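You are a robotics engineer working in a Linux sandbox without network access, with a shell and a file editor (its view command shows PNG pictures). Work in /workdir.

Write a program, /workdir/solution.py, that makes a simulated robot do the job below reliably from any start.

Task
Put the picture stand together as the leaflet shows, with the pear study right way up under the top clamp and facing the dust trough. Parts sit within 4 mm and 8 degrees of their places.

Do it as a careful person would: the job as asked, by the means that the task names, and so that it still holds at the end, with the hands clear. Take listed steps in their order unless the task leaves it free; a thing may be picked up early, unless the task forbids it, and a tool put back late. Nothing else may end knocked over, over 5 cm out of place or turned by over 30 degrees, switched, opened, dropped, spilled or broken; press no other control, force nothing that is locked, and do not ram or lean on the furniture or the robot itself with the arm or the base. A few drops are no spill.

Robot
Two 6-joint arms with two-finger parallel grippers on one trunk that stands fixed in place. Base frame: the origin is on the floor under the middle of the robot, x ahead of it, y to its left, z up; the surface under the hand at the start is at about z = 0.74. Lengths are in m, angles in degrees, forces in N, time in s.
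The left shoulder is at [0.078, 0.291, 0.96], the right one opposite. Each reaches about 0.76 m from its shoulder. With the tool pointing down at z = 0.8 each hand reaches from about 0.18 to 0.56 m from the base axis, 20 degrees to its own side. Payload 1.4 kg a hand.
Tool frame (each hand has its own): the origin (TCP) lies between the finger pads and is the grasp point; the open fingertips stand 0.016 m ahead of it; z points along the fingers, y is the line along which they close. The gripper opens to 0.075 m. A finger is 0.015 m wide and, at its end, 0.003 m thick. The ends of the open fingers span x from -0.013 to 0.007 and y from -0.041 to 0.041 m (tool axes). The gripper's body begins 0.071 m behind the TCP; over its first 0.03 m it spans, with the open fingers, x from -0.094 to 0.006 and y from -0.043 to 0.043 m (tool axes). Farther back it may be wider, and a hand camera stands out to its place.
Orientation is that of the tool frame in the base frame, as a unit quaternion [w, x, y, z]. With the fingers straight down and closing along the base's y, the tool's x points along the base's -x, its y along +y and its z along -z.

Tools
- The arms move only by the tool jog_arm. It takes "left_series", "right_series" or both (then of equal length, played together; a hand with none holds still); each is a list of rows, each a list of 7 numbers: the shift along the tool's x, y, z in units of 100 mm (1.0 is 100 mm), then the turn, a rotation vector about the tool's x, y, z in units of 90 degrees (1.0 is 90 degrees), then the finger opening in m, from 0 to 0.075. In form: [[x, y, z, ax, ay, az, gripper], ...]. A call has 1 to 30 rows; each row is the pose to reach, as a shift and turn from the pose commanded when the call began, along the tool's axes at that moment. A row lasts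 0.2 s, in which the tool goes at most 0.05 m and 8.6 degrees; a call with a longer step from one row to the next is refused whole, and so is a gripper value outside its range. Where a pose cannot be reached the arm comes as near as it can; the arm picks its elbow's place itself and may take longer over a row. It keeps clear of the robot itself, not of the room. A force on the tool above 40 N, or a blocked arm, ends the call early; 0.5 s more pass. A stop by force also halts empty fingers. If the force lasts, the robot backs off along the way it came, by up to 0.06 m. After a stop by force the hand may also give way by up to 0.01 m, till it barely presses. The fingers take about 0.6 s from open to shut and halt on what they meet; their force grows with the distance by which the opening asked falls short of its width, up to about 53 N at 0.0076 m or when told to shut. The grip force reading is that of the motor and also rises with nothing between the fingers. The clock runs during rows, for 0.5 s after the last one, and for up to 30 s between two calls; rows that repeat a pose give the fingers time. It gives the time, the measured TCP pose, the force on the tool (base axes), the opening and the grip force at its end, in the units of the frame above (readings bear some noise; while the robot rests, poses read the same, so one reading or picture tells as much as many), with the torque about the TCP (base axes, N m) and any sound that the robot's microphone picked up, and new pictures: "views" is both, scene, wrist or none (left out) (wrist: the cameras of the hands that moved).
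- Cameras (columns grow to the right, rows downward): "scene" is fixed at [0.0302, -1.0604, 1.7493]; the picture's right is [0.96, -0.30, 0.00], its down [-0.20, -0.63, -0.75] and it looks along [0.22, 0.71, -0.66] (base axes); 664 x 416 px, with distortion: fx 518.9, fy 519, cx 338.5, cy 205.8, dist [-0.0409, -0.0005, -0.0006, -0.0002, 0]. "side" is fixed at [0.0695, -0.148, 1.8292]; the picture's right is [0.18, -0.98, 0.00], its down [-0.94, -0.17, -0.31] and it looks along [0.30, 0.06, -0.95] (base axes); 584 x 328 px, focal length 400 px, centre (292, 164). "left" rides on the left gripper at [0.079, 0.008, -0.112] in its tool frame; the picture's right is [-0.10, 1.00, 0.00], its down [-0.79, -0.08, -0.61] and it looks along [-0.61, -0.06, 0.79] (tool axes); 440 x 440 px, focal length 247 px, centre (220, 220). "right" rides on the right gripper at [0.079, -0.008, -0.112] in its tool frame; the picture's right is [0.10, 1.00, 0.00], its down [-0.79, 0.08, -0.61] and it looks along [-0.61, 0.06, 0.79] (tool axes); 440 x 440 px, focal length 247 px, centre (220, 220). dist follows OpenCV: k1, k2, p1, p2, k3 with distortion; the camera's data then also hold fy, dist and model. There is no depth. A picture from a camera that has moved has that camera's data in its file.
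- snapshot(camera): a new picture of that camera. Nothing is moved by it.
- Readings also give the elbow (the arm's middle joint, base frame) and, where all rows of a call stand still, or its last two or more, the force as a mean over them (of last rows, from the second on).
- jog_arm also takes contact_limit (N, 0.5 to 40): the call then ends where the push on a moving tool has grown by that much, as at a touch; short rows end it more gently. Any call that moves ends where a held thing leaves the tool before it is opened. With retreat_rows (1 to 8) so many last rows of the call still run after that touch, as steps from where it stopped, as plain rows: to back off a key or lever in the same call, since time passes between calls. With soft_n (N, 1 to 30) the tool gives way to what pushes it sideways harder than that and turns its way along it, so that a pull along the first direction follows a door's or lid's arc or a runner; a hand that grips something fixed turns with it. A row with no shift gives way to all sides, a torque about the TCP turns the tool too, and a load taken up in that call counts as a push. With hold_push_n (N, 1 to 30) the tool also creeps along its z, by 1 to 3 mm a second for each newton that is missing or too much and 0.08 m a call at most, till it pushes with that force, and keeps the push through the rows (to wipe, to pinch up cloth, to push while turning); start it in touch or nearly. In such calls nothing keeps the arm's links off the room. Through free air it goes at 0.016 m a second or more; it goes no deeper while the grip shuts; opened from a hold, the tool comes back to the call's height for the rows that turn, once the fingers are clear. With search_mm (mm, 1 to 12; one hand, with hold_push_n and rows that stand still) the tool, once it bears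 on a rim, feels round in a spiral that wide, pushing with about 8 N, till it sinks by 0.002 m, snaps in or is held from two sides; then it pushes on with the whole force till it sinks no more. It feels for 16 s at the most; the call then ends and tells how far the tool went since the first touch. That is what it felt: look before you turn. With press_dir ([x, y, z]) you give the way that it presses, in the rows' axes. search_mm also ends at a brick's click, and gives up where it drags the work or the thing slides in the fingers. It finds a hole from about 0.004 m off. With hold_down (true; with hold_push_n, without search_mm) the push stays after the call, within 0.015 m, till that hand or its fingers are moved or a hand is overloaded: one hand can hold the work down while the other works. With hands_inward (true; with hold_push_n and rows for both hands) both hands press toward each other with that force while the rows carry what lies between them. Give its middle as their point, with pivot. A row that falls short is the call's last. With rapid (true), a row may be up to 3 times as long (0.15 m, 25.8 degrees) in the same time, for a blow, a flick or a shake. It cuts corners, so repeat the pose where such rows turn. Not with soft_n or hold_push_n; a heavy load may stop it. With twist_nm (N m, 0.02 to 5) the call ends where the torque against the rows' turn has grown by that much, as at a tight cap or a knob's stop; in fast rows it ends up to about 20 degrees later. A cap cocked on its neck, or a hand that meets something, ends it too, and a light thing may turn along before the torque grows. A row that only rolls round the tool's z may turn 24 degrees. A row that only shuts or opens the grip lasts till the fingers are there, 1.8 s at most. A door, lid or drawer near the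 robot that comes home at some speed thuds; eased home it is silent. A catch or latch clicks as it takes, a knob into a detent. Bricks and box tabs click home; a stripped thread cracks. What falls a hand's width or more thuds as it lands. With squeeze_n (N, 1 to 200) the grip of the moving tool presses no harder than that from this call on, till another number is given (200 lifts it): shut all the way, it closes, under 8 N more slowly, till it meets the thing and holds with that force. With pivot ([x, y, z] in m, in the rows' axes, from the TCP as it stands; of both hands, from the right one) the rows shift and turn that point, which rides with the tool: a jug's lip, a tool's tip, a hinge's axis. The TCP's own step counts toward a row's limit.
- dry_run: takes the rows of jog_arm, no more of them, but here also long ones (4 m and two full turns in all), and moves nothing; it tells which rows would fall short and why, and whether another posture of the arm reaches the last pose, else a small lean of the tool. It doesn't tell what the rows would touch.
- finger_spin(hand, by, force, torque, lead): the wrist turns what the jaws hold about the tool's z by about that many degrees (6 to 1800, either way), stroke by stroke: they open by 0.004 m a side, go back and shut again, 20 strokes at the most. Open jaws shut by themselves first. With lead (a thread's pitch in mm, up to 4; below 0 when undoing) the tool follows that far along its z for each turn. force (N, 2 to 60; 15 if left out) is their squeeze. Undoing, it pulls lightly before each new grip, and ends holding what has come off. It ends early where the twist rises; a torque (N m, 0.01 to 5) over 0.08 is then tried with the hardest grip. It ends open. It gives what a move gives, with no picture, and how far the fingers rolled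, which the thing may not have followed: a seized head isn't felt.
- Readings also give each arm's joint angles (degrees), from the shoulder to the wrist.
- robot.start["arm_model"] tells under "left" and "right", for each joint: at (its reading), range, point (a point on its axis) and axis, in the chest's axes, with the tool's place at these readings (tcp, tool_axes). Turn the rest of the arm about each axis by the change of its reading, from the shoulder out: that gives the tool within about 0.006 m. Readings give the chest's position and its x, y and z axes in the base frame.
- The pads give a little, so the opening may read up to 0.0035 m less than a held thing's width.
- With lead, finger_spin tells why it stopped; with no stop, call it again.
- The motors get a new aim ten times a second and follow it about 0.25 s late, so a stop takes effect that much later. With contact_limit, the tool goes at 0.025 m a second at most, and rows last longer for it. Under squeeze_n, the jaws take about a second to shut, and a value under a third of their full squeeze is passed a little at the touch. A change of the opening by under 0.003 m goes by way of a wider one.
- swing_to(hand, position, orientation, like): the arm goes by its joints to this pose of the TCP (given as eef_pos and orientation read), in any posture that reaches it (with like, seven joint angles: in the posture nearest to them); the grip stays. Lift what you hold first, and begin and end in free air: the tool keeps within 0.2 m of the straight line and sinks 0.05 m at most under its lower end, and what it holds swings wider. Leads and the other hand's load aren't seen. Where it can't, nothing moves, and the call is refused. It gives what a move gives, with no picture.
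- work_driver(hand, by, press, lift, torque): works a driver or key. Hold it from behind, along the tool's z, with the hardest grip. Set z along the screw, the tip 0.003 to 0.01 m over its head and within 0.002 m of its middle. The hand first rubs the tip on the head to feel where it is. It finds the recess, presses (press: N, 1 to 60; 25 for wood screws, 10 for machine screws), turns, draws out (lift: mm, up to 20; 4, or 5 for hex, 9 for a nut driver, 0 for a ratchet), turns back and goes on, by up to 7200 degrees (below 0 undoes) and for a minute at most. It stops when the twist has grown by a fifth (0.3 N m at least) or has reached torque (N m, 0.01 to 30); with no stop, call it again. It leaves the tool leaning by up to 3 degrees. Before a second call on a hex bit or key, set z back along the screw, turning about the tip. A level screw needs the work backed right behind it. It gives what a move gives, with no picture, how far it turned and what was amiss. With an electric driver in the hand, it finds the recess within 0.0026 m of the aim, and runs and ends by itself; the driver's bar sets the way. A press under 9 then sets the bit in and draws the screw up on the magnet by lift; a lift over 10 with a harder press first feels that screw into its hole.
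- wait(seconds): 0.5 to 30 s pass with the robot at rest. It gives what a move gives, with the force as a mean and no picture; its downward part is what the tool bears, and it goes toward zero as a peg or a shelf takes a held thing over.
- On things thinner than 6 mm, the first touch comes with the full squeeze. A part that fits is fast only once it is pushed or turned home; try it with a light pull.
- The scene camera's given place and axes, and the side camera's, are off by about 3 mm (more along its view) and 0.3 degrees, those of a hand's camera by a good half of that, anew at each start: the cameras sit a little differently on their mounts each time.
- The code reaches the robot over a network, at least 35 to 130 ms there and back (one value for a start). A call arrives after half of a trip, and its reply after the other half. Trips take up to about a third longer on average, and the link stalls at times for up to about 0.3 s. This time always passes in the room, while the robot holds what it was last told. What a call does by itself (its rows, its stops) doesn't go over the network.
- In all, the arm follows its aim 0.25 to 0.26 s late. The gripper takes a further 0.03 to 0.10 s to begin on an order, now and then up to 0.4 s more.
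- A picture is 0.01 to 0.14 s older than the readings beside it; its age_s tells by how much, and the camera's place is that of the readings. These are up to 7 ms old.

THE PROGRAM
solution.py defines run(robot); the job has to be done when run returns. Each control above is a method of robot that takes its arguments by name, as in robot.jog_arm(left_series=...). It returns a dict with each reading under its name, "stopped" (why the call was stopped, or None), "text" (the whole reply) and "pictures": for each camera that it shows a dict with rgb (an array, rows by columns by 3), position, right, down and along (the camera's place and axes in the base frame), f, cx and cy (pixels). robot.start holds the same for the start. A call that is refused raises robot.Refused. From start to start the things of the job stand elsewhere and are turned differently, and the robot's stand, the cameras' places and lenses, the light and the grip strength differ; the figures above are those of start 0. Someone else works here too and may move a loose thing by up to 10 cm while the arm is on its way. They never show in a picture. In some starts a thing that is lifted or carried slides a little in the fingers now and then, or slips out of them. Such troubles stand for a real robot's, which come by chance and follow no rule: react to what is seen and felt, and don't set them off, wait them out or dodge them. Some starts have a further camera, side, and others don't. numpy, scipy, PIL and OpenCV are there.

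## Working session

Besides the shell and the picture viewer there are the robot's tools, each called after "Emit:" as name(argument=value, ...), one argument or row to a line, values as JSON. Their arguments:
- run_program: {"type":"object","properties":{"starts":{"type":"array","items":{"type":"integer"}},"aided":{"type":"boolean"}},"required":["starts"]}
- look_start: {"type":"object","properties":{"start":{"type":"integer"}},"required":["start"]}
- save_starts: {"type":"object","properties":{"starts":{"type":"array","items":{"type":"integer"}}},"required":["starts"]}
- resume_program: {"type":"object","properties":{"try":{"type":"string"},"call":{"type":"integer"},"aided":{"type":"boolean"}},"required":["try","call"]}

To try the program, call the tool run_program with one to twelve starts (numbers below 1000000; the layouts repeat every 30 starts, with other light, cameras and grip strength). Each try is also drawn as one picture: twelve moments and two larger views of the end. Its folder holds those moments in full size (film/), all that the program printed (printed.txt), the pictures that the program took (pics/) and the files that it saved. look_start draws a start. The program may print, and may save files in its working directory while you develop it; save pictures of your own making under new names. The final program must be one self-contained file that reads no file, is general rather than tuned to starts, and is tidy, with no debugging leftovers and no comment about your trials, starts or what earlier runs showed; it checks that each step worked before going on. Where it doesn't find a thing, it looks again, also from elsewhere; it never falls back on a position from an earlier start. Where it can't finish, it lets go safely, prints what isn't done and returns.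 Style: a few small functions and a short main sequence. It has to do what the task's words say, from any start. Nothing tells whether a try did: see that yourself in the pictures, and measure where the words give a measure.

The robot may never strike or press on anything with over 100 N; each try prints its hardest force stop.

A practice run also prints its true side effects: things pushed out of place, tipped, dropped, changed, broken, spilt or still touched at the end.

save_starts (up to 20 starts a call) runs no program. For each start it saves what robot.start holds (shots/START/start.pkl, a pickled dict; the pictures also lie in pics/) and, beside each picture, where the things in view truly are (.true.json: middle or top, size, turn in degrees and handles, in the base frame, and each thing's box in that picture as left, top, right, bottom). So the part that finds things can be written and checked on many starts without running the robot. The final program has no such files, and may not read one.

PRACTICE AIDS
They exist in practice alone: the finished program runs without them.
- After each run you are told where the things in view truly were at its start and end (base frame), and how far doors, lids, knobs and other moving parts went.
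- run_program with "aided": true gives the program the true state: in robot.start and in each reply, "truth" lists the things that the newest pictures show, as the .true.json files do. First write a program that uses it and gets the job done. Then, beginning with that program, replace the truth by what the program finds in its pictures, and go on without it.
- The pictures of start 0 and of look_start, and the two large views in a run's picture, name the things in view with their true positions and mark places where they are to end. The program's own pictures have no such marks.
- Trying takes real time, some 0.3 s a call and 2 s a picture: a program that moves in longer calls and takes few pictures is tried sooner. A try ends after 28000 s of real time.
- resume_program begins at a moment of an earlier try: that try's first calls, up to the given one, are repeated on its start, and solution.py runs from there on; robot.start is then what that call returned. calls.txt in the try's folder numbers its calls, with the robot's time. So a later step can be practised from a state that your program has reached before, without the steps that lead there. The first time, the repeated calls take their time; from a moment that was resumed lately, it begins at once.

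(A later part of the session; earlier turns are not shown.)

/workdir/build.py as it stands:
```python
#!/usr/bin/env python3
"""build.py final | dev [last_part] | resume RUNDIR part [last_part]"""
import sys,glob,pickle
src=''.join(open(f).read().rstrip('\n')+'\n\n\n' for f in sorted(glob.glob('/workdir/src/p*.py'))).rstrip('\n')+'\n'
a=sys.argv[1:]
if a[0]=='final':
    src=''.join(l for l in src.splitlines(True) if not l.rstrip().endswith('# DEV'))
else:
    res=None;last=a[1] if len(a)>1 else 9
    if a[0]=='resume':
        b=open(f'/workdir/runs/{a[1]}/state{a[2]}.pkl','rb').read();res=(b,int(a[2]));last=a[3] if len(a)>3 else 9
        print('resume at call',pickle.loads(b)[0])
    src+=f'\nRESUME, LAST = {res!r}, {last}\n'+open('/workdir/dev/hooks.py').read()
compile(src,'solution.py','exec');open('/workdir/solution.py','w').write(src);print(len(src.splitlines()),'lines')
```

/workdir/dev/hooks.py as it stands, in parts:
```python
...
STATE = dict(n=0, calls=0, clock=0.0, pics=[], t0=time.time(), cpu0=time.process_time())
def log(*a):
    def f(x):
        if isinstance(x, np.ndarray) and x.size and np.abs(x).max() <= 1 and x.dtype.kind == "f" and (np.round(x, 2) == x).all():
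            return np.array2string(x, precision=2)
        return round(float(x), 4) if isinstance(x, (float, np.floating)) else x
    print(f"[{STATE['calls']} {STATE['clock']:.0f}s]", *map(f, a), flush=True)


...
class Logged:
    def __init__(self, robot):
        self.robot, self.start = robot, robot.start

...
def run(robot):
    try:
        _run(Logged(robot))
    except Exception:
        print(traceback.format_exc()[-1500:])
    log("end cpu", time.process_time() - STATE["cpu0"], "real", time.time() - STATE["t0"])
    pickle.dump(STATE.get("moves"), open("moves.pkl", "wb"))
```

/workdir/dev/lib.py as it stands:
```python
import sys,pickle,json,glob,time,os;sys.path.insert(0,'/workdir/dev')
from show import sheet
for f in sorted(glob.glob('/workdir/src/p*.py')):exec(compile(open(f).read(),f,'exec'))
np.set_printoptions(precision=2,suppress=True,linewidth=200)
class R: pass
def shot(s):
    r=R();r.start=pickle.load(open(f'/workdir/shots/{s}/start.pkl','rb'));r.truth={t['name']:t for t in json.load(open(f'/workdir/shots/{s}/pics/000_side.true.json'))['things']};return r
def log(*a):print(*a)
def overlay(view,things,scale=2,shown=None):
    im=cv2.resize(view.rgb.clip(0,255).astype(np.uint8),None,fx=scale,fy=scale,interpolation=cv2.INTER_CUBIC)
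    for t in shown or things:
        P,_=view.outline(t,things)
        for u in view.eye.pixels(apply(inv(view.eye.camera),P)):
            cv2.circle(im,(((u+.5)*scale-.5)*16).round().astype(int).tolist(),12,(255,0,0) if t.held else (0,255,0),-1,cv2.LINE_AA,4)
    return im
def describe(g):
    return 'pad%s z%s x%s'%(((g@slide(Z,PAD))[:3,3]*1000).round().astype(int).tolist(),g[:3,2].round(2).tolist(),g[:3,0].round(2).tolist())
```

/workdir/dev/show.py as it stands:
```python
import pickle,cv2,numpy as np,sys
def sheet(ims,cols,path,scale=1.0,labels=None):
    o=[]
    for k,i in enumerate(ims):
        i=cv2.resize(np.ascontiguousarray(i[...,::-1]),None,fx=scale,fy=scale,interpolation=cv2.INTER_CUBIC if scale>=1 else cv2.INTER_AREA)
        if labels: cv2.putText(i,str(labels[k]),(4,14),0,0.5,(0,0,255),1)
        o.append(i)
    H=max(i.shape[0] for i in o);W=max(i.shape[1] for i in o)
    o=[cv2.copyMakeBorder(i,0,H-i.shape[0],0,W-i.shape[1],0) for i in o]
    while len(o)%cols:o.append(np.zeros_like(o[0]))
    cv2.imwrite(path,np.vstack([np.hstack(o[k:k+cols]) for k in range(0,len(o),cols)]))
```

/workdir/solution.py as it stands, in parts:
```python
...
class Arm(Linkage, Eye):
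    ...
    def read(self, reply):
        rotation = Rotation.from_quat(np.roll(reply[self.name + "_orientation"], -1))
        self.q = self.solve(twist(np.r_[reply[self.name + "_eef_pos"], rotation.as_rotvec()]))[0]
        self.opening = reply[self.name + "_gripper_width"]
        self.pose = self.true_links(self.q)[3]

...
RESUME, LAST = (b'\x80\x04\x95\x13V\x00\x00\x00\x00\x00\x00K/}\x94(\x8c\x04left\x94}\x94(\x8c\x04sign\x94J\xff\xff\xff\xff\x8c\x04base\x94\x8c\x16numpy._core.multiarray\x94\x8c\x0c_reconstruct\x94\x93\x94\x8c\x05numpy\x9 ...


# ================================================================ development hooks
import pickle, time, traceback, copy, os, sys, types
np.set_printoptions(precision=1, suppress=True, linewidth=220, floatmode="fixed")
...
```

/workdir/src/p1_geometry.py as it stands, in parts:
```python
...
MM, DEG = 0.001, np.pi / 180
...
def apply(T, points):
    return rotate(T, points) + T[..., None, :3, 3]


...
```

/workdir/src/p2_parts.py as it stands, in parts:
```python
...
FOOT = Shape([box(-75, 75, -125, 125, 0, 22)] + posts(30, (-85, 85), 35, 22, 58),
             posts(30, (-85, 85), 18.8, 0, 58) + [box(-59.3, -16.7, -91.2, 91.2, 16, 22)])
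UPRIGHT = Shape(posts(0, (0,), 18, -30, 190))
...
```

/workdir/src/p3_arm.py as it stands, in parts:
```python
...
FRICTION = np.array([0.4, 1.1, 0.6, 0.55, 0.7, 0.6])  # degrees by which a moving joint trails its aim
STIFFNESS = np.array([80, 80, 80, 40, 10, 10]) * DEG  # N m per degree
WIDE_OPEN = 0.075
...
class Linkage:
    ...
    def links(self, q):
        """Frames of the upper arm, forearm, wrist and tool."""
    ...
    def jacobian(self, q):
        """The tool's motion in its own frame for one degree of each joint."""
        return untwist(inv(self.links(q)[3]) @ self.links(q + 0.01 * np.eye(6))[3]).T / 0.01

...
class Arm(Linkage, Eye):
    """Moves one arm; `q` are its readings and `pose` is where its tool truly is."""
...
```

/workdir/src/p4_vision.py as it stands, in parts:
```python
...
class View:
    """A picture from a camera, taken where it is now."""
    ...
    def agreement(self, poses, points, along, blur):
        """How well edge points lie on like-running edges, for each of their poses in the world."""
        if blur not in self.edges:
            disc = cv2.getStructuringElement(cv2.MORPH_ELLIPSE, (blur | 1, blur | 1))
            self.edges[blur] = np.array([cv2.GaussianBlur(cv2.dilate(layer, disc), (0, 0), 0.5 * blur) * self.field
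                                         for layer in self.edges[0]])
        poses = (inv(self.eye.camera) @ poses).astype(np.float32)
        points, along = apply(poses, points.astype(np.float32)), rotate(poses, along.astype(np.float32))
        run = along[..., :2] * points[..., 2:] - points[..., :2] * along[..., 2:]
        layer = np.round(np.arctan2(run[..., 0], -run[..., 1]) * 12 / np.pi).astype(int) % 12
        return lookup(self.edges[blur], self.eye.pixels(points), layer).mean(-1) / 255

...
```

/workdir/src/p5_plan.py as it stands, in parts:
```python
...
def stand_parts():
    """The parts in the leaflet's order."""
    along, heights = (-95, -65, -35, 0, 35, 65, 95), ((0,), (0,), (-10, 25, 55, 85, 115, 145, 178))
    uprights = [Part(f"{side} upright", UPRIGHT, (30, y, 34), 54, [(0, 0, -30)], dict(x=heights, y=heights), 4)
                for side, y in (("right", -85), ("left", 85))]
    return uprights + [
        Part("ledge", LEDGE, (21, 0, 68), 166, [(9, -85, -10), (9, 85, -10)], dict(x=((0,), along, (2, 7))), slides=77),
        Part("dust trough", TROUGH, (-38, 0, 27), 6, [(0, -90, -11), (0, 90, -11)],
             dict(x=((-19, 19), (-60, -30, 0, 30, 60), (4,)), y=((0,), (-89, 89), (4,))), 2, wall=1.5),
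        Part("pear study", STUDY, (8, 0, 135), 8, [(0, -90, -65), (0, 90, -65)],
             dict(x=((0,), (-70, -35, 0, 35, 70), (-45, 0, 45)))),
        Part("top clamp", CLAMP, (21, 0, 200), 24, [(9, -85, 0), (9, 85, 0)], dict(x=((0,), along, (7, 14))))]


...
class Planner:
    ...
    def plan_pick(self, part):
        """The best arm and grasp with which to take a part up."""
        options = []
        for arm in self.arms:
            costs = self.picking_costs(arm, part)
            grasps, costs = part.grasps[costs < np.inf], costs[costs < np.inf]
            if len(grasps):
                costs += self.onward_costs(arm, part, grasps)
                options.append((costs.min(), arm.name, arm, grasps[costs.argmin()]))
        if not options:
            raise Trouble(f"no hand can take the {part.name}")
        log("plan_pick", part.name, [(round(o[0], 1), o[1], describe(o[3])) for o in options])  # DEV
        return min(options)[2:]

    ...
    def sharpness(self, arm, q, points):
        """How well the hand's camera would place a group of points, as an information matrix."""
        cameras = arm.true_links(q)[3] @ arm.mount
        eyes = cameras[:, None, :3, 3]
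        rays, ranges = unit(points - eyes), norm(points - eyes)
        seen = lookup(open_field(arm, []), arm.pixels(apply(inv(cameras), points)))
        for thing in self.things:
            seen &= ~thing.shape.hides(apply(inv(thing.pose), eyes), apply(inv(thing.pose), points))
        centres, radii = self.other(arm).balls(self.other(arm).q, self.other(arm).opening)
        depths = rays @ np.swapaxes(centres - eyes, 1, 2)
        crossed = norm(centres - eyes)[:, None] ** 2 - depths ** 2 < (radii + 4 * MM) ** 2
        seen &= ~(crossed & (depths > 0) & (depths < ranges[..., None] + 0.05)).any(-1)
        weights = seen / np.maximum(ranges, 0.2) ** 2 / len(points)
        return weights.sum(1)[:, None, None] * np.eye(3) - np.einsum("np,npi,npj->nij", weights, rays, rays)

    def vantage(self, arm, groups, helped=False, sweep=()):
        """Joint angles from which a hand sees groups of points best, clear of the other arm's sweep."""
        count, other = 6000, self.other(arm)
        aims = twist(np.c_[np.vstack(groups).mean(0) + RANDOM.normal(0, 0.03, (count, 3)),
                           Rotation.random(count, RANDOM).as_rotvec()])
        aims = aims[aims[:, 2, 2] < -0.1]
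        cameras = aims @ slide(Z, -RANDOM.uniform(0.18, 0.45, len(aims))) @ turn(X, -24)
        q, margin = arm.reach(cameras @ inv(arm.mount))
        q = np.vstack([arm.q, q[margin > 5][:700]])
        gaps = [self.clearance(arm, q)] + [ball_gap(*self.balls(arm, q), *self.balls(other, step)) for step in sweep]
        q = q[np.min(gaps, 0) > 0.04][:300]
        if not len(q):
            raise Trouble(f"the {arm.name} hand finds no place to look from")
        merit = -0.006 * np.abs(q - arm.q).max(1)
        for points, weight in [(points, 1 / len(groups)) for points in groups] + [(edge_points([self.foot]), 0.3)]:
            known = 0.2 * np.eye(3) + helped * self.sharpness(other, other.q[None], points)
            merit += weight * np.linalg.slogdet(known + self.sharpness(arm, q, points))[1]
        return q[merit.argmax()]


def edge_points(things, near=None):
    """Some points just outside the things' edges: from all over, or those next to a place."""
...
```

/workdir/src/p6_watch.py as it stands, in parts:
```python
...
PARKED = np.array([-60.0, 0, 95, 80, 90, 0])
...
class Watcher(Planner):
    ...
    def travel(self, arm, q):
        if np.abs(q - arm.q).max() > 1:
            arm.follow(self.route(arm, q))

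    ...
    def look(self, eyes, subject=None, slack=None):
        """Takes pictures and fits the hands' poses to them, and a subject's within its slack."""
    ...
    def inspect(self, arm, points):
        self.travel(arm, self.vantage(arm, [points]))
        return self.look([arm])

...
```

```bash
cd /workdir && sed -n '/^def _run/,$p' solution.py > dev/x1.py && ./py - <<'E'
s=open('/workdir/build.py').read()
s=s.replace("res=(b,int(a[2]));","st=pickle.load(open('/workdir/shots/%d/start.pkl'%(int(a[1].split('start')[1])%30),'rb'));[p.update(rgb=p['rgb'][:1,:1].copy()) for p in st['pictures'].values()];res=(b,int(a[2]),pickle.dumps(st));")
open('/workdir/build.py','w').write(s)
s=open('/workdir/dev/hooks.py').read()
s=s.replace("self.robot, self.start = robot, robot.start","self.robot, self.start = robot, pickle.loads(RESUME[2]) if RESUME else robot.start")
open('/workdir/dev/hooks.py','w').write(s)
E
./build.py resume 009_start29 0; cat dev/x1.py >> solution.py
```

```text
resume at call 47
1223 lines
```

Emit:
resume_program(
  try="009_start29",
  call=47,
)

```text
start 29: the program ran to its end; ended at 144 s after 29 calls; force stops 0; side effects: none; picture: runs/011_start29/film.png
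truly, at the start (base frame, m): square upright middle [0.518, 0.16, 0.864], turned -90.0 degrees; square upright middle [0.518, 0.07, 0.864], turned -90.0 degrees; grooved ledge middle [0.313, 0.11, 0.768], turned -90.0 degrees; small pear study middle [0.493, -0.415, 0.819], turned -90.0 degrees; top clamp middle [0.413, 0.11, 0.768], turned -90.0 degrees; dust trough middle [0.354, -0.498, 0.761], turned -13.0 degrees; picture stand work board middle [0.413, -0.15, 0.76], turned -90.0 degrees; stand foot middle [0.433, -0.15, 0.779], turned -90.0 degrees
truly, at the end (base frame, m): square upright middle [0.518, 0.16, 0.864], turned -90.0 degrees; square upright middle [0.518, 0.07, 0.864], turned -90.0 degrees; grooved ledge middle [0.313, 0.11, 0.768], turned -90.0 degrees; small pear study middle [0.493, -0.415, 0.819], turned -90.0 degrees; top clamp middle [0.413, 0.11, 0.768], turned -90.0 degrees; dust trough middle [0.354, -0.498, 0.761], turned -13.0 degrees; picture stand work board middle [0.413, -0.15, 0.76], turned -90.0 degrees; stand foot middle [0.433, -0.15, 0.779], turned -90.0 degrees; leaflet middle [0.731, -0.145, 0.873], turned -81.0 degrees
clock: 142.1
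left_eef_pos: [0.1822, 0.5142, 1.0217]
left_orientation: [0.041, -0.5, 0.864, 0.027]
left_ft_force: [1.8, 0.5, -0.6]
left_mean force: [0.6, 0.35, -0.9]
left_wrist_torque: [0.02, -0.03, 0.06]
left_gripper_width: 0.0749
left_grasp_force: 0.1
left_joint angles: [-60.0, -0.4, 0.0, 94.8, 80.0, 90.4, 0.1]
left_elbow: [0.0704, 0.3165, 1.2271]
right_eef_pos: [0.2896, -0.2453, 0.7644]
right_orientation: [0.061, 0.002, 0.996, -0.068]
right_ft_force: [1.2, 2.2, 14.5]
right_mean force: [1.34, 2.32, 14.5]
right_wrist_torque: [-0.12, 0.17, -0.04]
right_gripper_width: 0.0
right_grasp_force: 38.2
right_joint angles: [17.0, 19.4, 0.0, 137.6, 18.5, 99.5, 16.8]
right_elbow: [0.1642, -0.2691, 1.2083]
right joints allow a turn about the tool's z of: [100.0, -140.0]
chest position: [-0.0001, 0.0002, 0.96]
chest axes: [[1.0, 0.0, 0.0001], [0.0, 1.0, -0.0002], [-0.0001, 0.0002, 1.0]]
[76 144s] end cpu 0.4088 real 54.5414
```

```bash
cd /workdir && cat > dev/t12.py <<'E'
exec(open('dev/lib.py').read())
r=shot(29);A={h:Arm(r,h) for h in('left','right')}
M=sum([pickle.load(open(f'runs/{x}/moves.pkl','rb')) for x in sys.argv[1:]],[])
D=[];T=[]
for c,n,qc,q,w,o in M:
    a=A[n];R_=a.links(q)[3][:3,:3];tau=-(a.jacobian(q)/DEG).T@np.r_[R_.T@w[:3],R_.T@w[3:]]
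    D.append(qc-q);T.append(tau)
    if len(M)<40:print(c,n,qc-q,tau,w[:3])
D=np.array(D)*DEG;T=np.array(T)
for j in range(6):
    p=np.polyfit(D[:,j],T[:,j],1);print(j,p,np.std(T[:,j]-np.polyval(p,D[:,j])))
E
./py dev/t12.py 011_start29
```

```text
48 left [-0.62 -0.88 -0.92  0.59  0.37 -0.71] [-0.05 -0.33 -0.46 -0.03  0.06 -0.03] [ 0.  -0.6 -1.8]
49 right [ 0.4  -1.03  0.43 -0.49  1.01  0.59] [ 0.08 -0.21  0.34  0.3   0.07  0.08] [ 2.1 -0.2 -1.1]
50 right [ 0.05  0.77  0.7  -1.25 -0.93  0.06] [ 0.09  0.35  0.36  0.05 -0.16  0.1 ] [ 0.5 -0.5  1.4]
51 right [-0.34  2.    0.86 -3.   -0.59 -0.7 ] [-0.21  2.2   1.15 -0.35 -0.11  0.06] [-0.8  0.7 10.5]
52 right [-0.41  0.69  0.77 -0.73  1.61  0.16] [-0.5   1.81  1.67  0.33  0.25  0.03] [1.2 1.9 6.5]
53 right [-0.54  0.74  0.83  1.71 -1.96 -0.59] [ 0.06  1.08  1.16  0.34 -0.13 -0.01] [1.5 0.2 3.4]
54 right [ 0.63  1.66  0.86  3.27 -1.3  -0.11] [ 0.19  1.34  1.15  0.23 -0.3   0.05] [ 1.1 -0.5  4.8]
55 right [-0.38  0.22 -0.12  0.21 -1.1   0.7 ] [-0.31  0.58  0.34 -0.03  0.1   0.01] [-0.4  1.   2.5]
56 right [-1.04  1.11  0.34 -3.66  2.93  0.16] [-0.7   1.56  0.43 -0.52  0.45 -0.03] [-2.4  2.2  8.3]
57 right [ 0.23  1.67  0.96 -1.8  -1.32  0.06] [ 0.07  1.96  1.59  0.12 -0.2   0.04] [1.3 0.1 7.9]
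58 right [-0.1   0.98  1.81 -1.48 -1.87  1.68] [ 0.06  2.45  2.1   0.26 -0.24  0.15] [ 2.  -0.1  9.5]
59 right [-0.26  1.    1.57 -0.56 -0.69 -0.16] [-0.35  1.79  1.61  0.27  0.09 -0.08] [1.1 1.9 6.7]
60 right [ 0.48  1.11  0.76  0.36  0.7  -0.58] [ 0.13  0.37  0.25  0.01 -0.05  0.02] [ 0.2 -0.5  1.5]
61 right [-0.56  0.57 -0.3  -1.02  1.09  0.8 ] [-0.26  0.31 -0.16 -0.31  0.17  0.03] [-1.3  0.6  2.4]
62 right [ 0.03  1.18 -0.8  -3.24  1.08  0.73] [-0.07  0.66 -0.45 -0.77  0.06  0.08] [-2.5 -0.4  5.5]
63 right [-0.24  1.98  0.97 -7.38 -1.35 -0.36] [ 0.07  2.91  1.28 -0.86 -0.34  0.12] [-1.  -0.4 15.6]
64 right [-0.57  0.91 -1.   -2.81 -1.37 -0.06] [-0.1   1.15  0.27 -0.51 -0.06  0.05] [-1.3  0.1  6.7]
65 right [-1.06  1.09  0.04 -8.04  3.95 -0.03] [-1.33  1.66  0.74 -0.59  0.86 -0.17] [-2.1  5.4  9.4]
66 right [ 0.43  0.98  0.29 -2.63 -0.72 -0.28] [ 0.09  1.36  0.77 -0.25 -0.11  0.05] [ 0.1 -0.3  6.8]
67 right [-0.69  1.49 -0.01 -2.28  2.78  0.32] [-1.07  1.86  0.58 -0.68  0.64 -0.06] [-2.8  3.9 10.4]
68 right [-0.38  1.75  0.03 -1.32  0.54  0.73] [-0.42  1.45  0.33 -0.63  0.09  0.08] [-2.   1.1  8.5]
69 right [ 0.33  1.7  -0.52 -4.39 -0.64  1.57] [-0.04  1.04 -0.84 -1.37 -0.14  0.19] [-4.2 -1.1  9.3]
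70 right [ 0.06  0.75 -0.38 -4.51 -1.01  0.49] [ 0.14  1.28  0.34 -0.53 -0.25  0.11] [-1.  -0.9  7.4]
71 right [-0.53  1.57 -0.09 -3.36  0.37 -0.49] [-0.58  1.36 -0.24 -1.01  0.32 -0.06] [-3.8  1.8  9.3]
72 right [-0.21  1.68 -0.24 -4.51 -0.28 -0.07] [-0.21  1.78 -0.12 -1.23  0.02  0.04] [-3.6  0.2 11.9]
73 right [ 0.77  0.1  -0.05 -7.47 -2.59  0.8 ] [ 0.79  0.79 -0.48 -0.97 -0.63  0.25] [-1.6 -3.9  6.8]
74 right [-1.09  1.18  0.48 -6.38  2.1   0.81] [-0.96  2.62  0.93 -0.91  0.55  0.  ] [-2.8  3.4 14.4]
75 right [-0.4   1.72  1.32 -3.81 -1.44 -0.29] [-0.4   3.28  2.45 -0.1   0.01 -0.01] [ 1.2  2.2 14.5]
76 right [-0.47 -0.76 -1.11  0.86  0.66 -0.57] [ 0.09 -0.38 -0.19  0.1   0.05 -0.09] [ 0.3  0.  -1.9]
0 [40.13 -0.04] 0.2553479614228412
1 [49.47  0.48] 0.5983962540355509
2 [52.39  0.35] 0.4308908329388095
3 [ 7.8  -0.01] 0.33048441535104894
4 [9.98 0.04] 0.133340269311488
5 [4.22 0.02] 0.07238960269429816
```

```bash
cd /workdir && ./py - <<'E'
s=open('src/p3_arm.py').read()
s=s.replace('[80, 80, 80, 40, 10, 10]','[80, 80, 80, 10, 10, 10]')
open('src/p3_arm.py','w').write(s)
s=open('src/p2_parts.py').read()
s=s.replace('18.8, 0, 58)','18.8, 22, 58)')
open('src/p2_parts.py','w').write(s)
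s=open('src/p5_plan.py').read()
s=s.replace('(30, y, 34), 54','(30, y, 52), 36').replace('(21, 0, 68), 166','(21, 0, 68), 184').replace('(21, 0, 200), 24','(21, 0, 200), 42')
s=s.replace("def vantage(self, arm, groups, helped=False, sweep=()):","def vantage(self, arm, groups, sweep=(), steepness=0.1):").replace("aims[:, 2, 2] < -0.1]","aims[:, 2, 2] < -steepness]").replace("helped * self","bool(len(sweep)) * self").replace("count, other = 6000,","count, other = int(5000 / (1 - steepness)),")
s=s.replace("weights = seen / np.maximum(ranges, 0.2) ** 2 / len(points)","weights = seen * seen.mean(1, keepdims=True) ** 2 / np.maximum(ranges, 0.2) ** 2 / len(points)")
open('src/p5_plan.py','w').write(s)
s=open('src/p6_watch.py').read()
s=s.replace("self.vantage(arm, [points]))","self.vantage(arm, [points], steepness=0.85))")
a=s.index('        for arm in self.arms:\n            self.inspect(arm, edge_points([self.board')
s=s[:a]+'''        patch = np.array(list(product(np.linspace(-0.22, 0.12, 6), np.linspace(-0.2, 0.2, 7), [0.03])))
        for arm in self.arms:
            for y in (0.12, 0.3):
                self.inspect(arm, apply(self.board.pose, patch - arm.sign * y * Y))
            self.travel(arm, PARKED)
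        self.look([self.scene])
'''
open('src/p6_watch.py','w').write(s)
E
./build.py dev -1
```

```text
1222 lines
```

Emit:
run_program(
  starts=[0,1,2,3,4,5,6,9,11,12,13,23],
  aided=true,
)

```text
start 0: the program ran to its end; ended at 69 s after 24 calls; force stops 0; side effects: none; picture: runs/012_start0/film.png
truly, at the start (base frame, m): square upright middle [0.518, 0.16, 0.864], turned -90.0 degrees; square upright middle [0.518, 0.07, 0.864], turned -90.0 degrees; grooved ledge middle [0.256, 0.179, 0.758], turned -89.0 degrees; small pear study middle [0.493, -0.415, 0.819], turned -90.0 degrees; top clamp middle [0.413, 0.11, 0.768], turned -90.0 degrees; dust trough middle [0.306, -0.456, 0.761], turned -54.0 degrees; stand foot middle [0.433, -0.15, 0.779], turned -90.0 degrees; picture stand work board middle [0.413, -0.15, 0.76], turned -90.0 degrees
truly, at the end (base frame, m): square upright middle [0.518, 0.16, 0.864], turned -90.0 degrees; square upright middle [0.518, 0.07, 0.864], turned -90.0 degrees; grooved ledge middle [0.256, 0.179, 0.758], turned -89.0 degrees; small pear study middle [0.493, -0.415, 0.819], turned -90.0 degrees; top clamp middle [0.413, 0.11, 0.768], turned -90.0 degrees; dust trough middle [0.306, -0.456, 0.761], turned -54.0 degrees
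[4 11s] board [0.81 0.81 0.53 0.28 0.28 0.29] [ 410.1 -155.5  750.0   -0.0    0.0   -0.0]
[4 11s] orient scene [0.85] [ 0.1  0.7 -1.2  0.0 -0.0  0.0]
[8 24s] orient left [0.70] [-1.0  2.3  6.6  1.9  0.3  3.4]
[8 24s] look 1 ['left'] None
[11 27s] orient left [0.68 0.68 0.68 0.68] [-3.2  0.8 -1.2 -0.4  0.2  0.1]
[11 27s] look 2 ['left'] None
[17 47s] orient right [0.72] [-11.4  15.6  -1.9   2.4  -1.9   5.8]
[17 47s] look 3 ['right'] None
[21 62s] orient right [0.76] [9.9 8.1 1.2 1.3 1.2 0.4]
[21 62s] look 4 ['right'] None
[24 69s] orient scene [0.84] [-0.3 -0.1  0.1 -0.0  0.0  0.0]
[24 69s] look 5 ['scene'] None
[24 69s] end cpu 3.6021 real 58.3298

start 1: the program ran to its end; ended at 13 s after 6 calls; force stops 0; side effects: none; picture: runs/012_start1/film.png
truly, at the start (base frame, m): square upright middle [0.568, 0.16, 0.864], turned -90.0 degrees; square upright middle [0.568, 0.07, 0.864], turned -90.0 degrees; grooved ledge middle [0.298, 0.011, 0.757], turned 93.0 degrees; small pear study middle [0.543, -0.415, 0.819], turned -90.0 degrees; top clamp middle [0.473, 0.222, 0.764], turned 178.0 degrees; dust trough middle [0.336, -0.344, 0.761], turned 103.0 degrees; stand foot middle [0.483, -0.15, 0.779], turned -90.0 degrees; picture stand work board middle [0.463, -0.15, 0.76], turned -90.0 degrees
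truly, at the end (base frame, m): square upright middle [0.568, 0.16, 0.864], turned -90.0 degrees; square upright middle [0.568, 0.07, 0.864], turned -90.0 degrees; grooved ledge middle [0.298, 0.011, 0.757], turned 93.0 degrees; small pear study middle [0.543, -0.415, 0.819], turned -90.0 degrees; top clamp middle [0.473, 0.222, 0.764], turned 178.0 degrees; dust trough middle [0.336, -0.344, 0.761], turned 103.0 degrees
[4 11s] board [0.28 0.27 0.25 0.28 0.28 0.26] [ 584.1 -179.3  750.0   -0.0    0.0  -14.9]
[4 11s] orient scene [0.33 0.32 0.33 0.31] [-1.5  0.6 -0.8 -0.2  0.2 -0.2]
[6 13s] board [0.27 0.29 0.27 0.30 0.29 0.29] [ 570.2 -152.7  750.0   -0.0   -0.0  -18.0]
[6 13s] orient scene [0.28 0.31 0.31 0.31] [-0.1 -2.8 -5.4 -0.1 -0.2  0.3]
Traceback (most recent call last):
  File "solution.py", line 1218, in run
    _run(Logged(robot))
    ~~~~^^^^^^^^^^^^^^^
  File "solution.py", line 1101, in run
    fitter.survey()
    ~~~~~~~~~~~~~^^
  File "solution.py", line 1210, in survey
    return _survey(self)
  File "solution.py", line 984, in survey
    self.find_board()
    ~~~~~~~~~~~~~~~^^
  File "solution.py", line 944, in find_board
    raise Trouble("the work board is not to be seen")
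<run_path>.Trouble: the work board is not to be seen

[6 13s] end cpu 2.4375 real 14.0158

start 2: the program ran to its end; ended at 13 s after 6 calls; force stops 0; side effects: none; picture: runs/012_start2/film.png
truly, at the start (base frame, m): square upright middle [0.568, 0.11, 0.864], turned -90.0 degrees; square upright middle [0.568, 0.02, 0.864], turned -90.0 degrees; grooved ledge middle [0.327, 0.03, 0.766], turned -86.0 degrees; small pear study middle [0.543, -0.465, 0.819], turned -90.0 degrees; top clamp middle [0.463, 0.06, 0.768], turned -90.0 degrees; dust trough middle [0.429, -0.433, 0.761], turned 78.0 degrees; stand foot middle [0.483, -0.2, 0.779], turned -90.0 degrees; picture stand work board middle [0.463, -0.2, 0.76], turned -90.0 degrees
truly, at the end (base frame, m): square upright middle [0.568, 0.11, 0.864], turned -90.0 degrees; square upright middle [0.568, 0.02, 0.864], turned -90.0 degrees; grooved ledge middle [0.327, 0.03, 0.766], turned -86.0 degrees; small pear study middle [0.543, -0.465, 0.819], turned -90.0 degrees; top clamp middle [0.463, 0.06, 0.768], turned -90.0 degrees; dust trough middle [0.429, -0.433, 0.761], turned 78.0 degrees
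[4 11s] board [0.31 0.32 0.30 0.34 0.27 0.33] [ 577.3 -202.6  750.0    0.0    0.0  -20.4]
[4 11s] orient scene [0.36 0.36 0.36 0.34] [ 4.5  1.8 -6.6  0.5 -0.4 -0.0]
[6 13s] board [0.28 0.32 0.30 0.32 0.28 0.28] [ 584.5 -189.8  750.0    0.0   -0.0  -21.6]
[6 13s] orient scene [0.33 0.34 0.33 0.34] [ 0.1 -3.3 -1.3  0.2 -0.2  0.4]
Traceback (most recent call last):
  File "solution.py", line 1218, in run
    _run(Logged(robot))
    ~~~~^^^^^^^^^^^^^^^
  File "solution.py", line 1101, in run
    fitter.survey()
    ~~~~~~~~~~~~~^^
  File "solution.py", line 1210, in survey
    return _survey(self)
  File "solution.py", line 984, in survey
    self.find_board()
    ~~~~~~~~~~~~~~~^^
  File "solution.py", line 944, in find_board
    raise Trouble("the work board is not to be seen")
<run_path>.Trouble: the work board is not to be seen

[6 13s] end cpu 2.2363 real 13.374

start 3: the program ran to its end; ended at 62 s after 24 calls; force stops 0; side effects: none; picture: runs/012_start3/film.png
truly, at the start (base frame, m): square upright middle [0.568, 0.21, 0.864], turned -90.0 degrees; square upright middle [0.568, 0.12, 0.864], turned -90.0 degrees; grooved ledge middle [0.38, 0.226, 0.767], turned -110.0 degrees; small pear study middle [0.543, -0.365, 0.819], turned -90.0 degrees; top clamp middle [0.496, 0.244, 0.768], turned 95.0 degrees; dust trough middle [0.386, -0.335, 0.761], turned 150.0 degrees; stand foot middle [0.483, -0.1, 0.779], turned -90.0 degrees; picture stand work board middle [0.463, -0.1, 0.76], turned -90.0 degrees
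truly, at the end (base frame, m): square upright middle [0.568, 0.21, 0.864], turned -90.0 degrees; square upright middle [0.568, 0.12, 0.864], turned -90.0 degrees; grooved ledge middle [0.38, 0.226, 0.767], turned -110.0 degrees; small pear study middle [0.543, -0.365, 0.819], turned -90.0 degrees; top clamp middle [0.496, 0.244, 0.768], turned 95.0 degrees; dust trough middle [0.386, -0.335, 0.761], turned 150.0 degrees
[4 11s] board [0.76 0.76 0.51 0.39 0.46 0.36] [465.4 -98.1 750.0   0.0  -0.0   0.1]
[4 11s] orient scene [0.80] [-0.4  5.1 -3.1  0.3  0.1 -0.0]
[8 23s] orient left [0.70] [ -4.8   5.3 -12.7  -2.8   0.9  -2.4]
[8 23s] look 1 ['left'] None
[11 28s] orient left [0.73] [-0.2  4.2 -6.3 -0.7  0.3  0.3]
[11 28s] look 2 ['left'] None
[17 48s] orient right [0.79] [ 3.1 -1.7 -3.4  1.2  2.0  2.2]
[17 48s] look 3 ['right'] None
[20 52s] orient right [0.84] [ 1.1 -2.3 -0.5  0.5  0.3  0.4]
[20 52s] look 4 ['right'] None
[24 61s] orient scene [0.79] [-0.8  0.7  1.3  0.0  0.0 -0.0]
[24 61s] look 5 ['scene'] None
[24 61s] end cpu 3.2811 real 50.7047

start 4: the program ran to its end; ended at 63 s after 24 calls; force stops 0; side effects: none; picture: runs/012_start4/film.png
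truly, at the start (base frame, m): square upright middle [0.518, 0.11, 0.864], turned -90.0 degrees; square upright middle [0.518, 0.02, 0.864], turned -90.0 degrees; grooved ledge middle [0.276, 0.019, 0.766], turned -70.0 degrees; small pear study middle [0.493, -0.465, 0.819], turned -90.0 degrees; top clamp middle [0.413, 0.06, 0.768], turned -90.0 degrees; dust trough middle [0.276, -0.446, 0.761], turned 83.0 degrees; stand foot middle [0.433, -0.2, 0.779], turned -90.0 degrees; picture stand work board middle [0.413, -0.2, 0.76], turned -90.0 degrees
truly, at the end (base frame, m): square upright middle [0.518, 0.11, 0.864], turned -90.0 degrees; square upright middle [0.518, 0.02, 0.864], turned -90.0 degrees; grooved ledge middle [0.276, 0.019, 0.766], turned -70.0 degrees; small pear study middle [0.493, -0.465, 0.819], turned -90.0 degrees; top clamp middle [0.413, 0.06, 0.768], turned -90.0 degrees; dust trough middle [0.276, -0.446, 0.761], turned 83.0 degrees
[4 11s] board [0.77 0.77 0.25 0.23 0.29 0.25] [ 413.3 -204.9  750.0   -0.0    0.0    0.1]
[4 11s] orient scene [0.83] [ 1.3  0.1 -4.0  0.0 -0.1  0.1]
[7 19s] orient left [0.80] [-1.5 -2.9  2.2  0.1 -2.1 -3.0]
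[7 19s] look 1 ['left'] None
[11 30s] orient left [0.77] [-3.7 -3.7  0.0 -0.9 -0.5 -0.7]
[11 30s] look 2 ['left'] None
[17 50s] orient right [0.73] [ 2.2 -1.1 -1.2  0.5 -2.1 -0.9]
[17 50s] look 3 ['right'] None
[20 54s] orient right [0.77] [-2.4  0.3 -1.8 -0.0 -0.2 -0.3]
[20 54s] look 4 ['right'] None
[24 63s] orient scene [0.83] [-0.6 -1.7 -0.8 -0.1  0.0  0.0]
[24 63s] look 5 ['scene'] None
[24 63s] end cpu 3.1951 real 53.7797

start 5: the program ran to its end; ended at 50 s after 22 calls; force stops 0; side effects: none; picture: runs/012_start5/film.png
truly, at the start (base frame, m): square upright middle [0.518, 0.21, 0.864], turned -90.0 degrees; square upright middle [0.518, 0.12, 0.864], turned -90.0 degrees; grooved ledge middle [0.289, 0.16, 0.765], turned -61.0 degrees; small pear study middle [0.493, -0.365, 0.819], turned -90.0 degrees; top clamp middle [0.451, 0.25, 0.767], turned 80.0 degrees; dust trough middle [0.3, -0.229, 0.761], turned -89.0 degrees; stand foot middle [0.433, -0.1, 0.779], turned -90.0 degrees; picture stand work board middle [0.413, -0.1, 0.76], turned -90.0 degrees
truly, at the end (base frame, m): square upright middle [0.518, 0.21, 0.864], turned -90.0 degrees; square upright middle [0.518, 0.12, 0.864], turned -90.0 degrees; grooved ledge middle [0.289, 0.16, 0.765], turned -61.0 degrees; small pear study middle [0.493, -0.365, 0.819], turned -90.0 degrees; top clamp middle [0.451, 0.25, 0.767], turned 80.0 degrees; dust trough middle [0.3, -0.229, 0.761], turned -89.0 degrees
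[4 11s] board [0.77 0.77 0.49 0.34 0.38 0.40] [ 413.4 -100.5  750.0    0.0   -0.0    0.0]
[4 11s] orient scene [0.79] [ 0.6 -6.2  0.0 -0.3 -0.0  0.1]
[7 17s] orient left [0.76] [-3.0 -3.9  0.6 -0.8 -1.2 -0.6]
[7 17s] look 1 ['left'] None
[10 22s] orient left [0.71] [ 3.2 -3.5 -0.7  0.5  0.3  0.2]
[10 22s] look 2 ['left'] None
[15 36s] orient right [0.87] [ 3.7  3.8 -4.0  0.9  1.4  2.9]
[15 36s] look 3 ['right'] None
[18 40s] orient right [0.81] [-3.2 -5.2 -1.2 -0.3  0.2 -0.1]
[18 40s] look 4 ['right'] None
[22 50s] orient scene [0.79] [-1.1 -0.3 -0.4 -0.0  0.0 -0.0]
[22 50s] look 5 ['scene'] None
[22 50s] end cpu 3.2616 real 45.6513

start 6: the program ran to its end; ended at 58 s after 22 calls; force stops 0; side effects: none; picture: runs/012_start6/film.png
truly, at the start (base frame, m): square upright middle [0.568, 0.16, 0.864], turned -90.0 degrees; square upright middle [0.568, 0.07, 0.864], turned -90.0 degrees; grooved ledge middle [0.325, 0.044, 0.765], turned 98.0 degrees; small pear study middle [0.543, -0.415, 0.819], turned -90.0 degrees; top clamp middle [0.463, 0.11, 0.768], turned -90.0 degrees; dust trough middle [0.324, -0.357, 0.761], turned 94.0 degrees; stand foot middle [0.483, -0.15, 0.779], turned -90.0 degrees; picture stand work board middle [0.463, -0.15, 0.76], turned -90.0 degrees
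truly, at the end (base frame, m): square upright middle [0.568, 0.16, 0.864], turned -90.0 degrees; square upright middle [0.568, 0.07, 0.864], turned -90.0 degrees; grooved ledge middle [0.325, 0.044, 0.765], turned 98.0 degrees; small pear study middle [0.543, -0.415, 0.819], turned -90.0 degrees; top clamp middle [0.463, 0.11, 0.768], turned -90.0 degrees; dust trough middle [0.324, -0.357, 0.761], turned 94.0 degrees
[4 11s] board [0.31 0.76 0.31 0.31 0.52 0.31] [ 468.0 -148.6  750.0   -0.0    0.0    0.2]
[4 11s] orient scene [0.85] [ 3.1 -0.9  7.5 -0.2 -0.1 -0.0]
[7 18s] orient left [0.76] [-3.7 -6.1 -8.4 -0.0  1.1  0.6]
[7 18s] look 1 ['left'] None
[10 23s] orient left [0.67 0.66 0.66 0.67] [ 3.8 -1.5  1.9 -0.7  0.8  0.2]
[10 23s] look 2 ['left'] None
[15 40s] orient right [0.73] [-12.8   6.0  -9.3   1.4  -2.6   8.2]
[15 40s] look 3 ['right'] None
[19 52s] orient right [0.71] [ 5.8 11.7  9.4  2.2  0.3  0.6]
[19 52s] look 4 ['right'] None
[22 58s] orient scene [0.87] [ 2.4 -0.6  0.7 -0.0 -0.1  0.1]
[22 58s] look 5 ['scene'] None
[22 58s] end cpu 3.2023 real 44.5058

start 9: the program ran to its end; ended at 61 s after 23 calls; force stops 0; side effects: none; picture: runs/012_start9/film.png
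truly, at the start (base frame, m): square upright middle [0.518, 0.21, 0.864], turned -90.0 degrees; square upright middle [0.518, 0.12, 0.864], turned -90.0 degrees; grooved ledge middle [0.262, 0.063, 0.761], turned -83.0 degrees; small pear study middle [0.493, -0.365, 0.819], turned -90.0 degrees; top clamp middle [0.413, 0.16, 0.768], turned -90.0 degrees; dust trough middle [0.296, -0.348, 0.761], turned -35.0 degrees; picture stand work board middle [0.413, -0.1, 0.76], turned -90.0 degrees; stand foot middle [0.433, -0.1, 0.779], turned -90.0 degrees
truly, at the end (base frame, m): square upright middle [0.518, 0.21, 0.864], turned -90.0 degrees; square upright middle [0.518, 0.12, 0.864], turned -90.0 degrees; grooved ledge middle [0.262, 0.063, 0.761], turned -83.0 degrees; small pear study middle [0.493, -0.365, 0.819], turned -90.0 degrees; top clamp middle [0.413, 0.16, 0.768], turned -90.0 degrees; dust trough middle [0.296, -0.348, 0.761], turned -35.0 degrees
[4 11s] board [0.71 0.51 0.69 0.48 0.54 0.46] [ 417.4 -108.3  750.0   -0.0   -0.0    0.0]
[4 11s] orient scene [0.80] [ 1.4  0.7 -8.3  0.1 -0.1  0.1]
[7 17s] orient left [0.79] [-1.4 -8.5  7.3  1.5 -1.6  1.7]
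[7 17s] look 1 ['left'] None
[11 28s] orient left [0.73] [-2.8  0.7  2.3  0.7  0.1  0.2]
[11 28s] look 2 ['left'] None
[17 48s] orient right [0.82] [14.1  4.4  9.3 -1.7  0.5 -1.0]
[17 48s] look 3 ['right'] None
[20 55s] orient right [0.82] [-1.4  4.5 -0.7 -0.3 -0.7 -0.4]
[20 55s] look 4 ['right'] None
[23 61s] orient scene [0.81] [ 0.3  0.0 -0.7 -0.0 -0.0  0.0]
[23 61s] look 5 ['scene'] None
[23 61s] end cpu 3.3205 real 50.2684

start 11: the program ran to its end; ended at 13 s after 6 calls; force stops 0; side effects: none; picture: runs/012_start11/film.png
truly, at the start (base frame, m): square upright middle [0.518, 0.11, 0.864], turned -90.0 degrees; square upright middle [0.518, 0.02, 0.864], turned -90.0 degrees; grooved ledge middle [0.322, 0.101, 0.766], turned 82.0 degrees; small pear study middle [0.493, -0.465, 0.819], turned -90.0 degrees; top clamp middle [0.443, 0.102, 0.766], turned 81.0 degrees; dust trough middle [0.346, -0.445, 0.761], turned -25.0 degrees; stand foot middle [0.433, -0.2, 0.779], turned -90.0 degrees; picture stand work board middle [0.413, -0.2, 0.76], turned -90.0 degrees
truly, at the end (base frame, m): square upright middle [0.518, 0.11, 0.864], turned -90.0 degrees; square upright middle [0.518, 0.02, 0.864], turned -90.0 degrees; grooved ledge middle [0.322, 0.101, 0.766], turned 82.0 degrees; small pear study middle [0.493, -0.465, 0.819], turned -90.0 degrees; top clamp middle [0.443, 0.102, 0.766], turned 81.0 degrees; dust trough middle [0.346, -0.445, 0.761], turned -25.0 degrees
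[4 11s] board [0.27 0.28 0.31 0.30 0.31 0.29] [ 599.4 -169.7  750.0   -0.0   -0.0  -21.8]
[4 11s] orient scene [0.36 0.36 0.31 0.32] [-2.4  1.9 -6.9 -0.1  0.6  0.2]
[6 13s] board [0.28 0.31 0.29 0.26 0.29 0.25] [ 564.3 -192.1  750.0    0.0    0.0  -22.8]
[6 13s] orient scene [0.32 0.33 0.33 0.36] [ 1.7 -5.2 -0.9 -0.0 -0.0 -0.3]
Traceback (most recent call last):
  File "solution.py", line 1218, in run
    _run(Logged(robot))
    ~~~~^^^^^^^^^^^^^^^
  File "solution.py", line 1101, in run
    fitter.survey()
    ~~~~~~~~~~~~~^^
  File "solution.py", line 1210, in survey
    return _survey(self)
  File "solution.py", line 984, in survey
    self.find_board()
    ~~~~~~~~~~~~~~~^^
  File "solution.py", line 944, in find_board
    raise Trouble("the work board is not to be seen")
<run_path>.Trouble: the work board is not to be seen

[6 13s] end cpu 2.1982 real 15.5989

start 12: the program ran to its end; ended at 14 s after 6 calls; force stops 0; side effects: none; picture: runs/012_start12/film.png
truly, at the start (base frame, m): square upright middle [0.518, 0.21, 0.864], turned -90.0 degrees; square upright middle [0.518, 0.12, 0.864], turned -90.0 degrees; grooved ledge middle [0.349, 0.189, 0.767], turned -91.0 degrees; small pear study middle [0.493, -0.365, 0.819], turned -90.0 degrees; top clamp middle [0.413, 0.16, 0.768], turned -90.0 degrees; dust trough middle [0.309, -0.358, 0.761], turned -172.0 degrees; picture stand work board middle [0.413, -0.1, 0.76], turned -90.0 degrees; stand foot middle [0.433, -0.1, 0.779], turned -90.0 degrees
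truly, at the end (base frame, m): square upright middle [0.518, 0.21, 0.864], turned -90.0 degrees; square upright middle [0.518, 0.12, 0.864], turned -90.0 degrees; grooved ledge middle [0.349, 0.189, 0.767], turned -91.0 degrees; small pear study middle [0.493, -0.365, 0.819], turned -90.0 degrees; top clamp middle [0.413, 0.16, 0.768], turned -90.0 degrees; dust trough middle [0.309, -0.358, 0.761], turned -172.0 degrees
[4 11s] board [0.23 0.23 0.23 0.22 0.20 0.18] [559.9 105.2 750.0  -0.0   0.0   4.7]
[4 11s] orient scene [0.26 0.27 0.28 0.28] [-5.5 -3.9  2.0  0.1  0.5 -0.7]
[6 14s] board [0.23 0.24 0.21 0.22 0.17 0.22] [578.0 109.0 750.0  -0.0  -0.0   5.4]
[6 14s] orient scene [0.26 0.27 0.26 0.24] [-0.1  1.7 -8.8  0.9  0.3 -0.2]
Traceback (most recent call last):
  File "solution.py", line 1218, in run
    _run(Logged(robot))
    ~~~~^^^^^^^^^^^^^^^
  File "solution.py", line 1101, in run
    fitter.survey()
    ~~~~~~~~~~~~~^^
  File "solution.py", line 1210, in survey
    return _survey(self)
  File "solution.py", line 984, in survey
    self.find_board()
    ~~~~~~~~~~~~~~~^^
  File "solution.py", line 944, in find_board
    raise Trouble("the work board is not to be seen")
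<run_path>.Trouble: the work board is not to be seen

[6 14s] end cpu 2.9456 real 14.0582

start 13: the program ran to its end; ended at 62 s after 23 calls; force stops 0; side effects: none; picture: runs/012_start13/film.png
truly, at the start (base frame, m): square upright middle [0.568, 0.11, 0.864], turned -90.0 degrees; square upright middle [0.568, 0.02, 0.864], turned -90.0 degrees; grooved ledge middle [0.348, 0.099, 0.766], turned 103.0 degrees; small pear study middle [0.543, -0.465, 0.819], turned -90.0 degrees; top clamp middle [0.463, 0.06, 0.768], turned -90.0 degrees; dust trough middle [0.298, -0.411, 0.758], turned -97.0 degrees; stand foot middle [0.483, -0.2, 0.779], turned -90.0 degrees; picture stand work board middle [0.463, -0.2, 0.76], turned -90.0 degrees
truly, at the end (base frame, m): square upright middle [0.568, 0.11, 0.864], turned -90.0 degrees; square upright middle [0.568, 0.02, 0.864], turned -90.0 degrees; grooved ledge middle [0.348, 0.099, 0.766], turned 103.0 degrees; small pear study middle [0.543, -0.465, 0.819], turned -90.0 degrees; top clamp middle [0.463, 0.06, 0.768], turned -90.0 degrees; dust trough middle [0.298, -0.411, 0.758], turned -97.0 degrees
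[4 11s] board [0.79 0.61 0.42 0.48 0.45 0.43] [ 460.9 -197.5  750.0   -0.0    0.0    0.1]
[4 11s] orient scene [0.79] [-0.1  2.2 -0.1  0.1  0.0 -0.0]
[8 22s] orient left [0.73] [  5.1 -10.0  -0.6   2.5   1.9  -0.8]
[8 22s] look 1 ['left'] None
[11 28s] orient left [0.73] [ 1.8 -2.1  2.3 -0.7  0.0  0.2]
[11 28s] look 2 ['left'] None
[17 49s] orient right [0.78] [-3.9  6.7 -4.6  2.9 -0.5  3.1]
[17 49s] look 3 ['right'] None
[20 54s] orient right [0.82] [-0.1  1.9  4.2 -1.0 -0.6 -0.1]
[20 54s] look 4 ['right'] None
[23 62s] orient scene [0.79] [-0.5 -0.2 -0.2 -0.0  0.0 -0.0]
[23 62s] look 5 ['scene'] None
[23 62s] end cpu 3.6783 real 47.3837

start 23: the program ran to its end; ended at 51 s after 22 calls; force stops 0; side effects: none; picture: runs/012_start23/film.png
truly, at the start (base frame, m): square upright middle [0.568, 0.11, 0.864], turned -90.0 degrees; square upright middle [0.568, 0.02, 0.864], turned -90.0 degrees; grooved ledge middle [0.358, 0.15, 0.767], turned 112.0 degrees; small pear study middle [0.543, -0.465, 0.819], turned -90.0 degrees; top clamp middle [0.526, 0.186, 0.762], turned -94.0 degrees; dust trough middle [0.361, -0.362, 0.761], turned -1.0 degrees; stand foot middle [0.483, -0.2, 0.779], turned -90.0 degrees; picture stand work board middle [0.463, -0.2, 0.76], turned -90.0 degrees
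truly, at the end (base frame, m): square upright middle [0.568, 0.11, 0.864], turned -90.0 degrees; square upright middle [0.568, 0.02, 0.864], turned -90.0 degrees; grooved ledge middle [0.358, 0.15, 0.767], turned 112.0 degrees; small pear study middle [0.543, -0.465, 0.819], turned -90.0 degrees; top clamp middle [0.526, 0.186, 0.762], turned -94.0 degrees; dust trough middle [0.361, -0.362, 0.761], turned -1.0 degrees
[4 11s] board [0.81 0.81 0.81 0.48 0.65 0.51] [ 472.7 -194.9  750.0   -0.0   -0.0    0.3]
[4 11s] orient scene [0.79] [-1.1  3.1  2.9  0.1  0.0  0.0]
[7 19s] orient left [0.75] [-6.1  8.0  1.5 -0.3 -0.0 -4.5]
[7 19s] look 1 ['left'] None
[10 22s] orient left [0.74] [-4.6 -1.2  0.1 -0.1 -0.5 -0.0]
[10 22s] look 2 ['left'] None
[15 36s] orient right [0.81] [ 12.1 -16.3  -6.0  -0.7   4.4  -2.6]
[15 36s] look 3 ['right'] None
[19 46s] orient right [0.80] [ 1.2  3.5 -0.7 -0.5  0.0 -0.7]
[19 46s] look 4 ['right'] None
[22 51s] orient scene [0.80] [-2.5 -1.6 -1.8 -0.1  0.1 -0.1]
[22 51s] look 5 ['scene'] None
[22 51s] end cpu 3.0568 real 44.1432
```

```bash
cd /workdir && ./py - <<'E'
s=open('dev/hooks.py').read()
s=s.replace('''*map(f, a), flush=True)''','''*map(f, a), flush=True, file=STATE.setdefault("file", None) or STATE.__setitem__("file", open("log.txt", "w")) or STATE["file"])''')
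s=s.replace("print(traceback.format_exc()[-1500:])","log(traceback.format_exc()[-1500:]); print('CRASH', traceback.format_exc()[-120:])")
open('dev/hooks.py','w').write(s)
s=open('src/p4_vision.py').read()
s=s.replace('''            self.edges[blur] = np.array([cv2.GaussianBlur(cv2.dilate(layer, disc), (0, 0), 0.5 * blur) * self.field
                                         for layer in self.edges[0]])
''','''            layers = np.array([cv2.GaussianBlur(cv2.dilate(layer, disc), (0, 0), 0.5 * blur) for layer in self.edges[0]])
            self.edges[blur] = ((layers - layers.mean(0)) * self.field).astype(np.int16)
''')
open('src/p4_vision.py','w').write(s)
E
cat >> dev/lib.py <<'E'
import copy
def thaw(w, state):
    nodes = {n.name: n for n in w.arms + [w.scene, w.board, w.foot] + w.parts}
    for name, (d, parent) in state.items():
        if isinstance(nodes[name], Thing): nodes[name].local, nodes[name].parent = d["local"], nodes.get(parent)
        else: nodes[name].__dict__.update(copy.deepcopy(d))
    return nodes
def keep(*a):pass
def load(w,run,n,when='after',frozen=False):
    d=pickle.load(open(f'/workdir/runs/{run}/look{n:03d}.pkl','rb'));nodes=thaw(w,d[when])
    vs=[View(nodes[e],w.arms,dict(rgb=cv2.imdecode(p,1))) for e,p in d['pics']]
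    if frozen:
        for v in vs:v.eye=copy.copy(v.eye)
    return vs,nodes.get(d['subject'])
E
cat > dev/t13.py <<'E'
exec(open('dev/lib.py').read())
ims=[]
for s in (0,3,23):
    for n in range(1,5):ims.append(cv2.imread(f'runs/012_start{s}/look{n:03d}.jpg')[:660,:,::-1])
sheet(ims,4,'pics/m1.png',.55)
E
./py dev/t13.py; ls runs/012_start1/pics
```

```text
000_left.json
000_left.png
000_right.json
000_right.png
000_scene.json
000_scene.png
000_side.json
000_side.png
005_scene.json
005_scene.png
007_scene.json
007_scene.png
```

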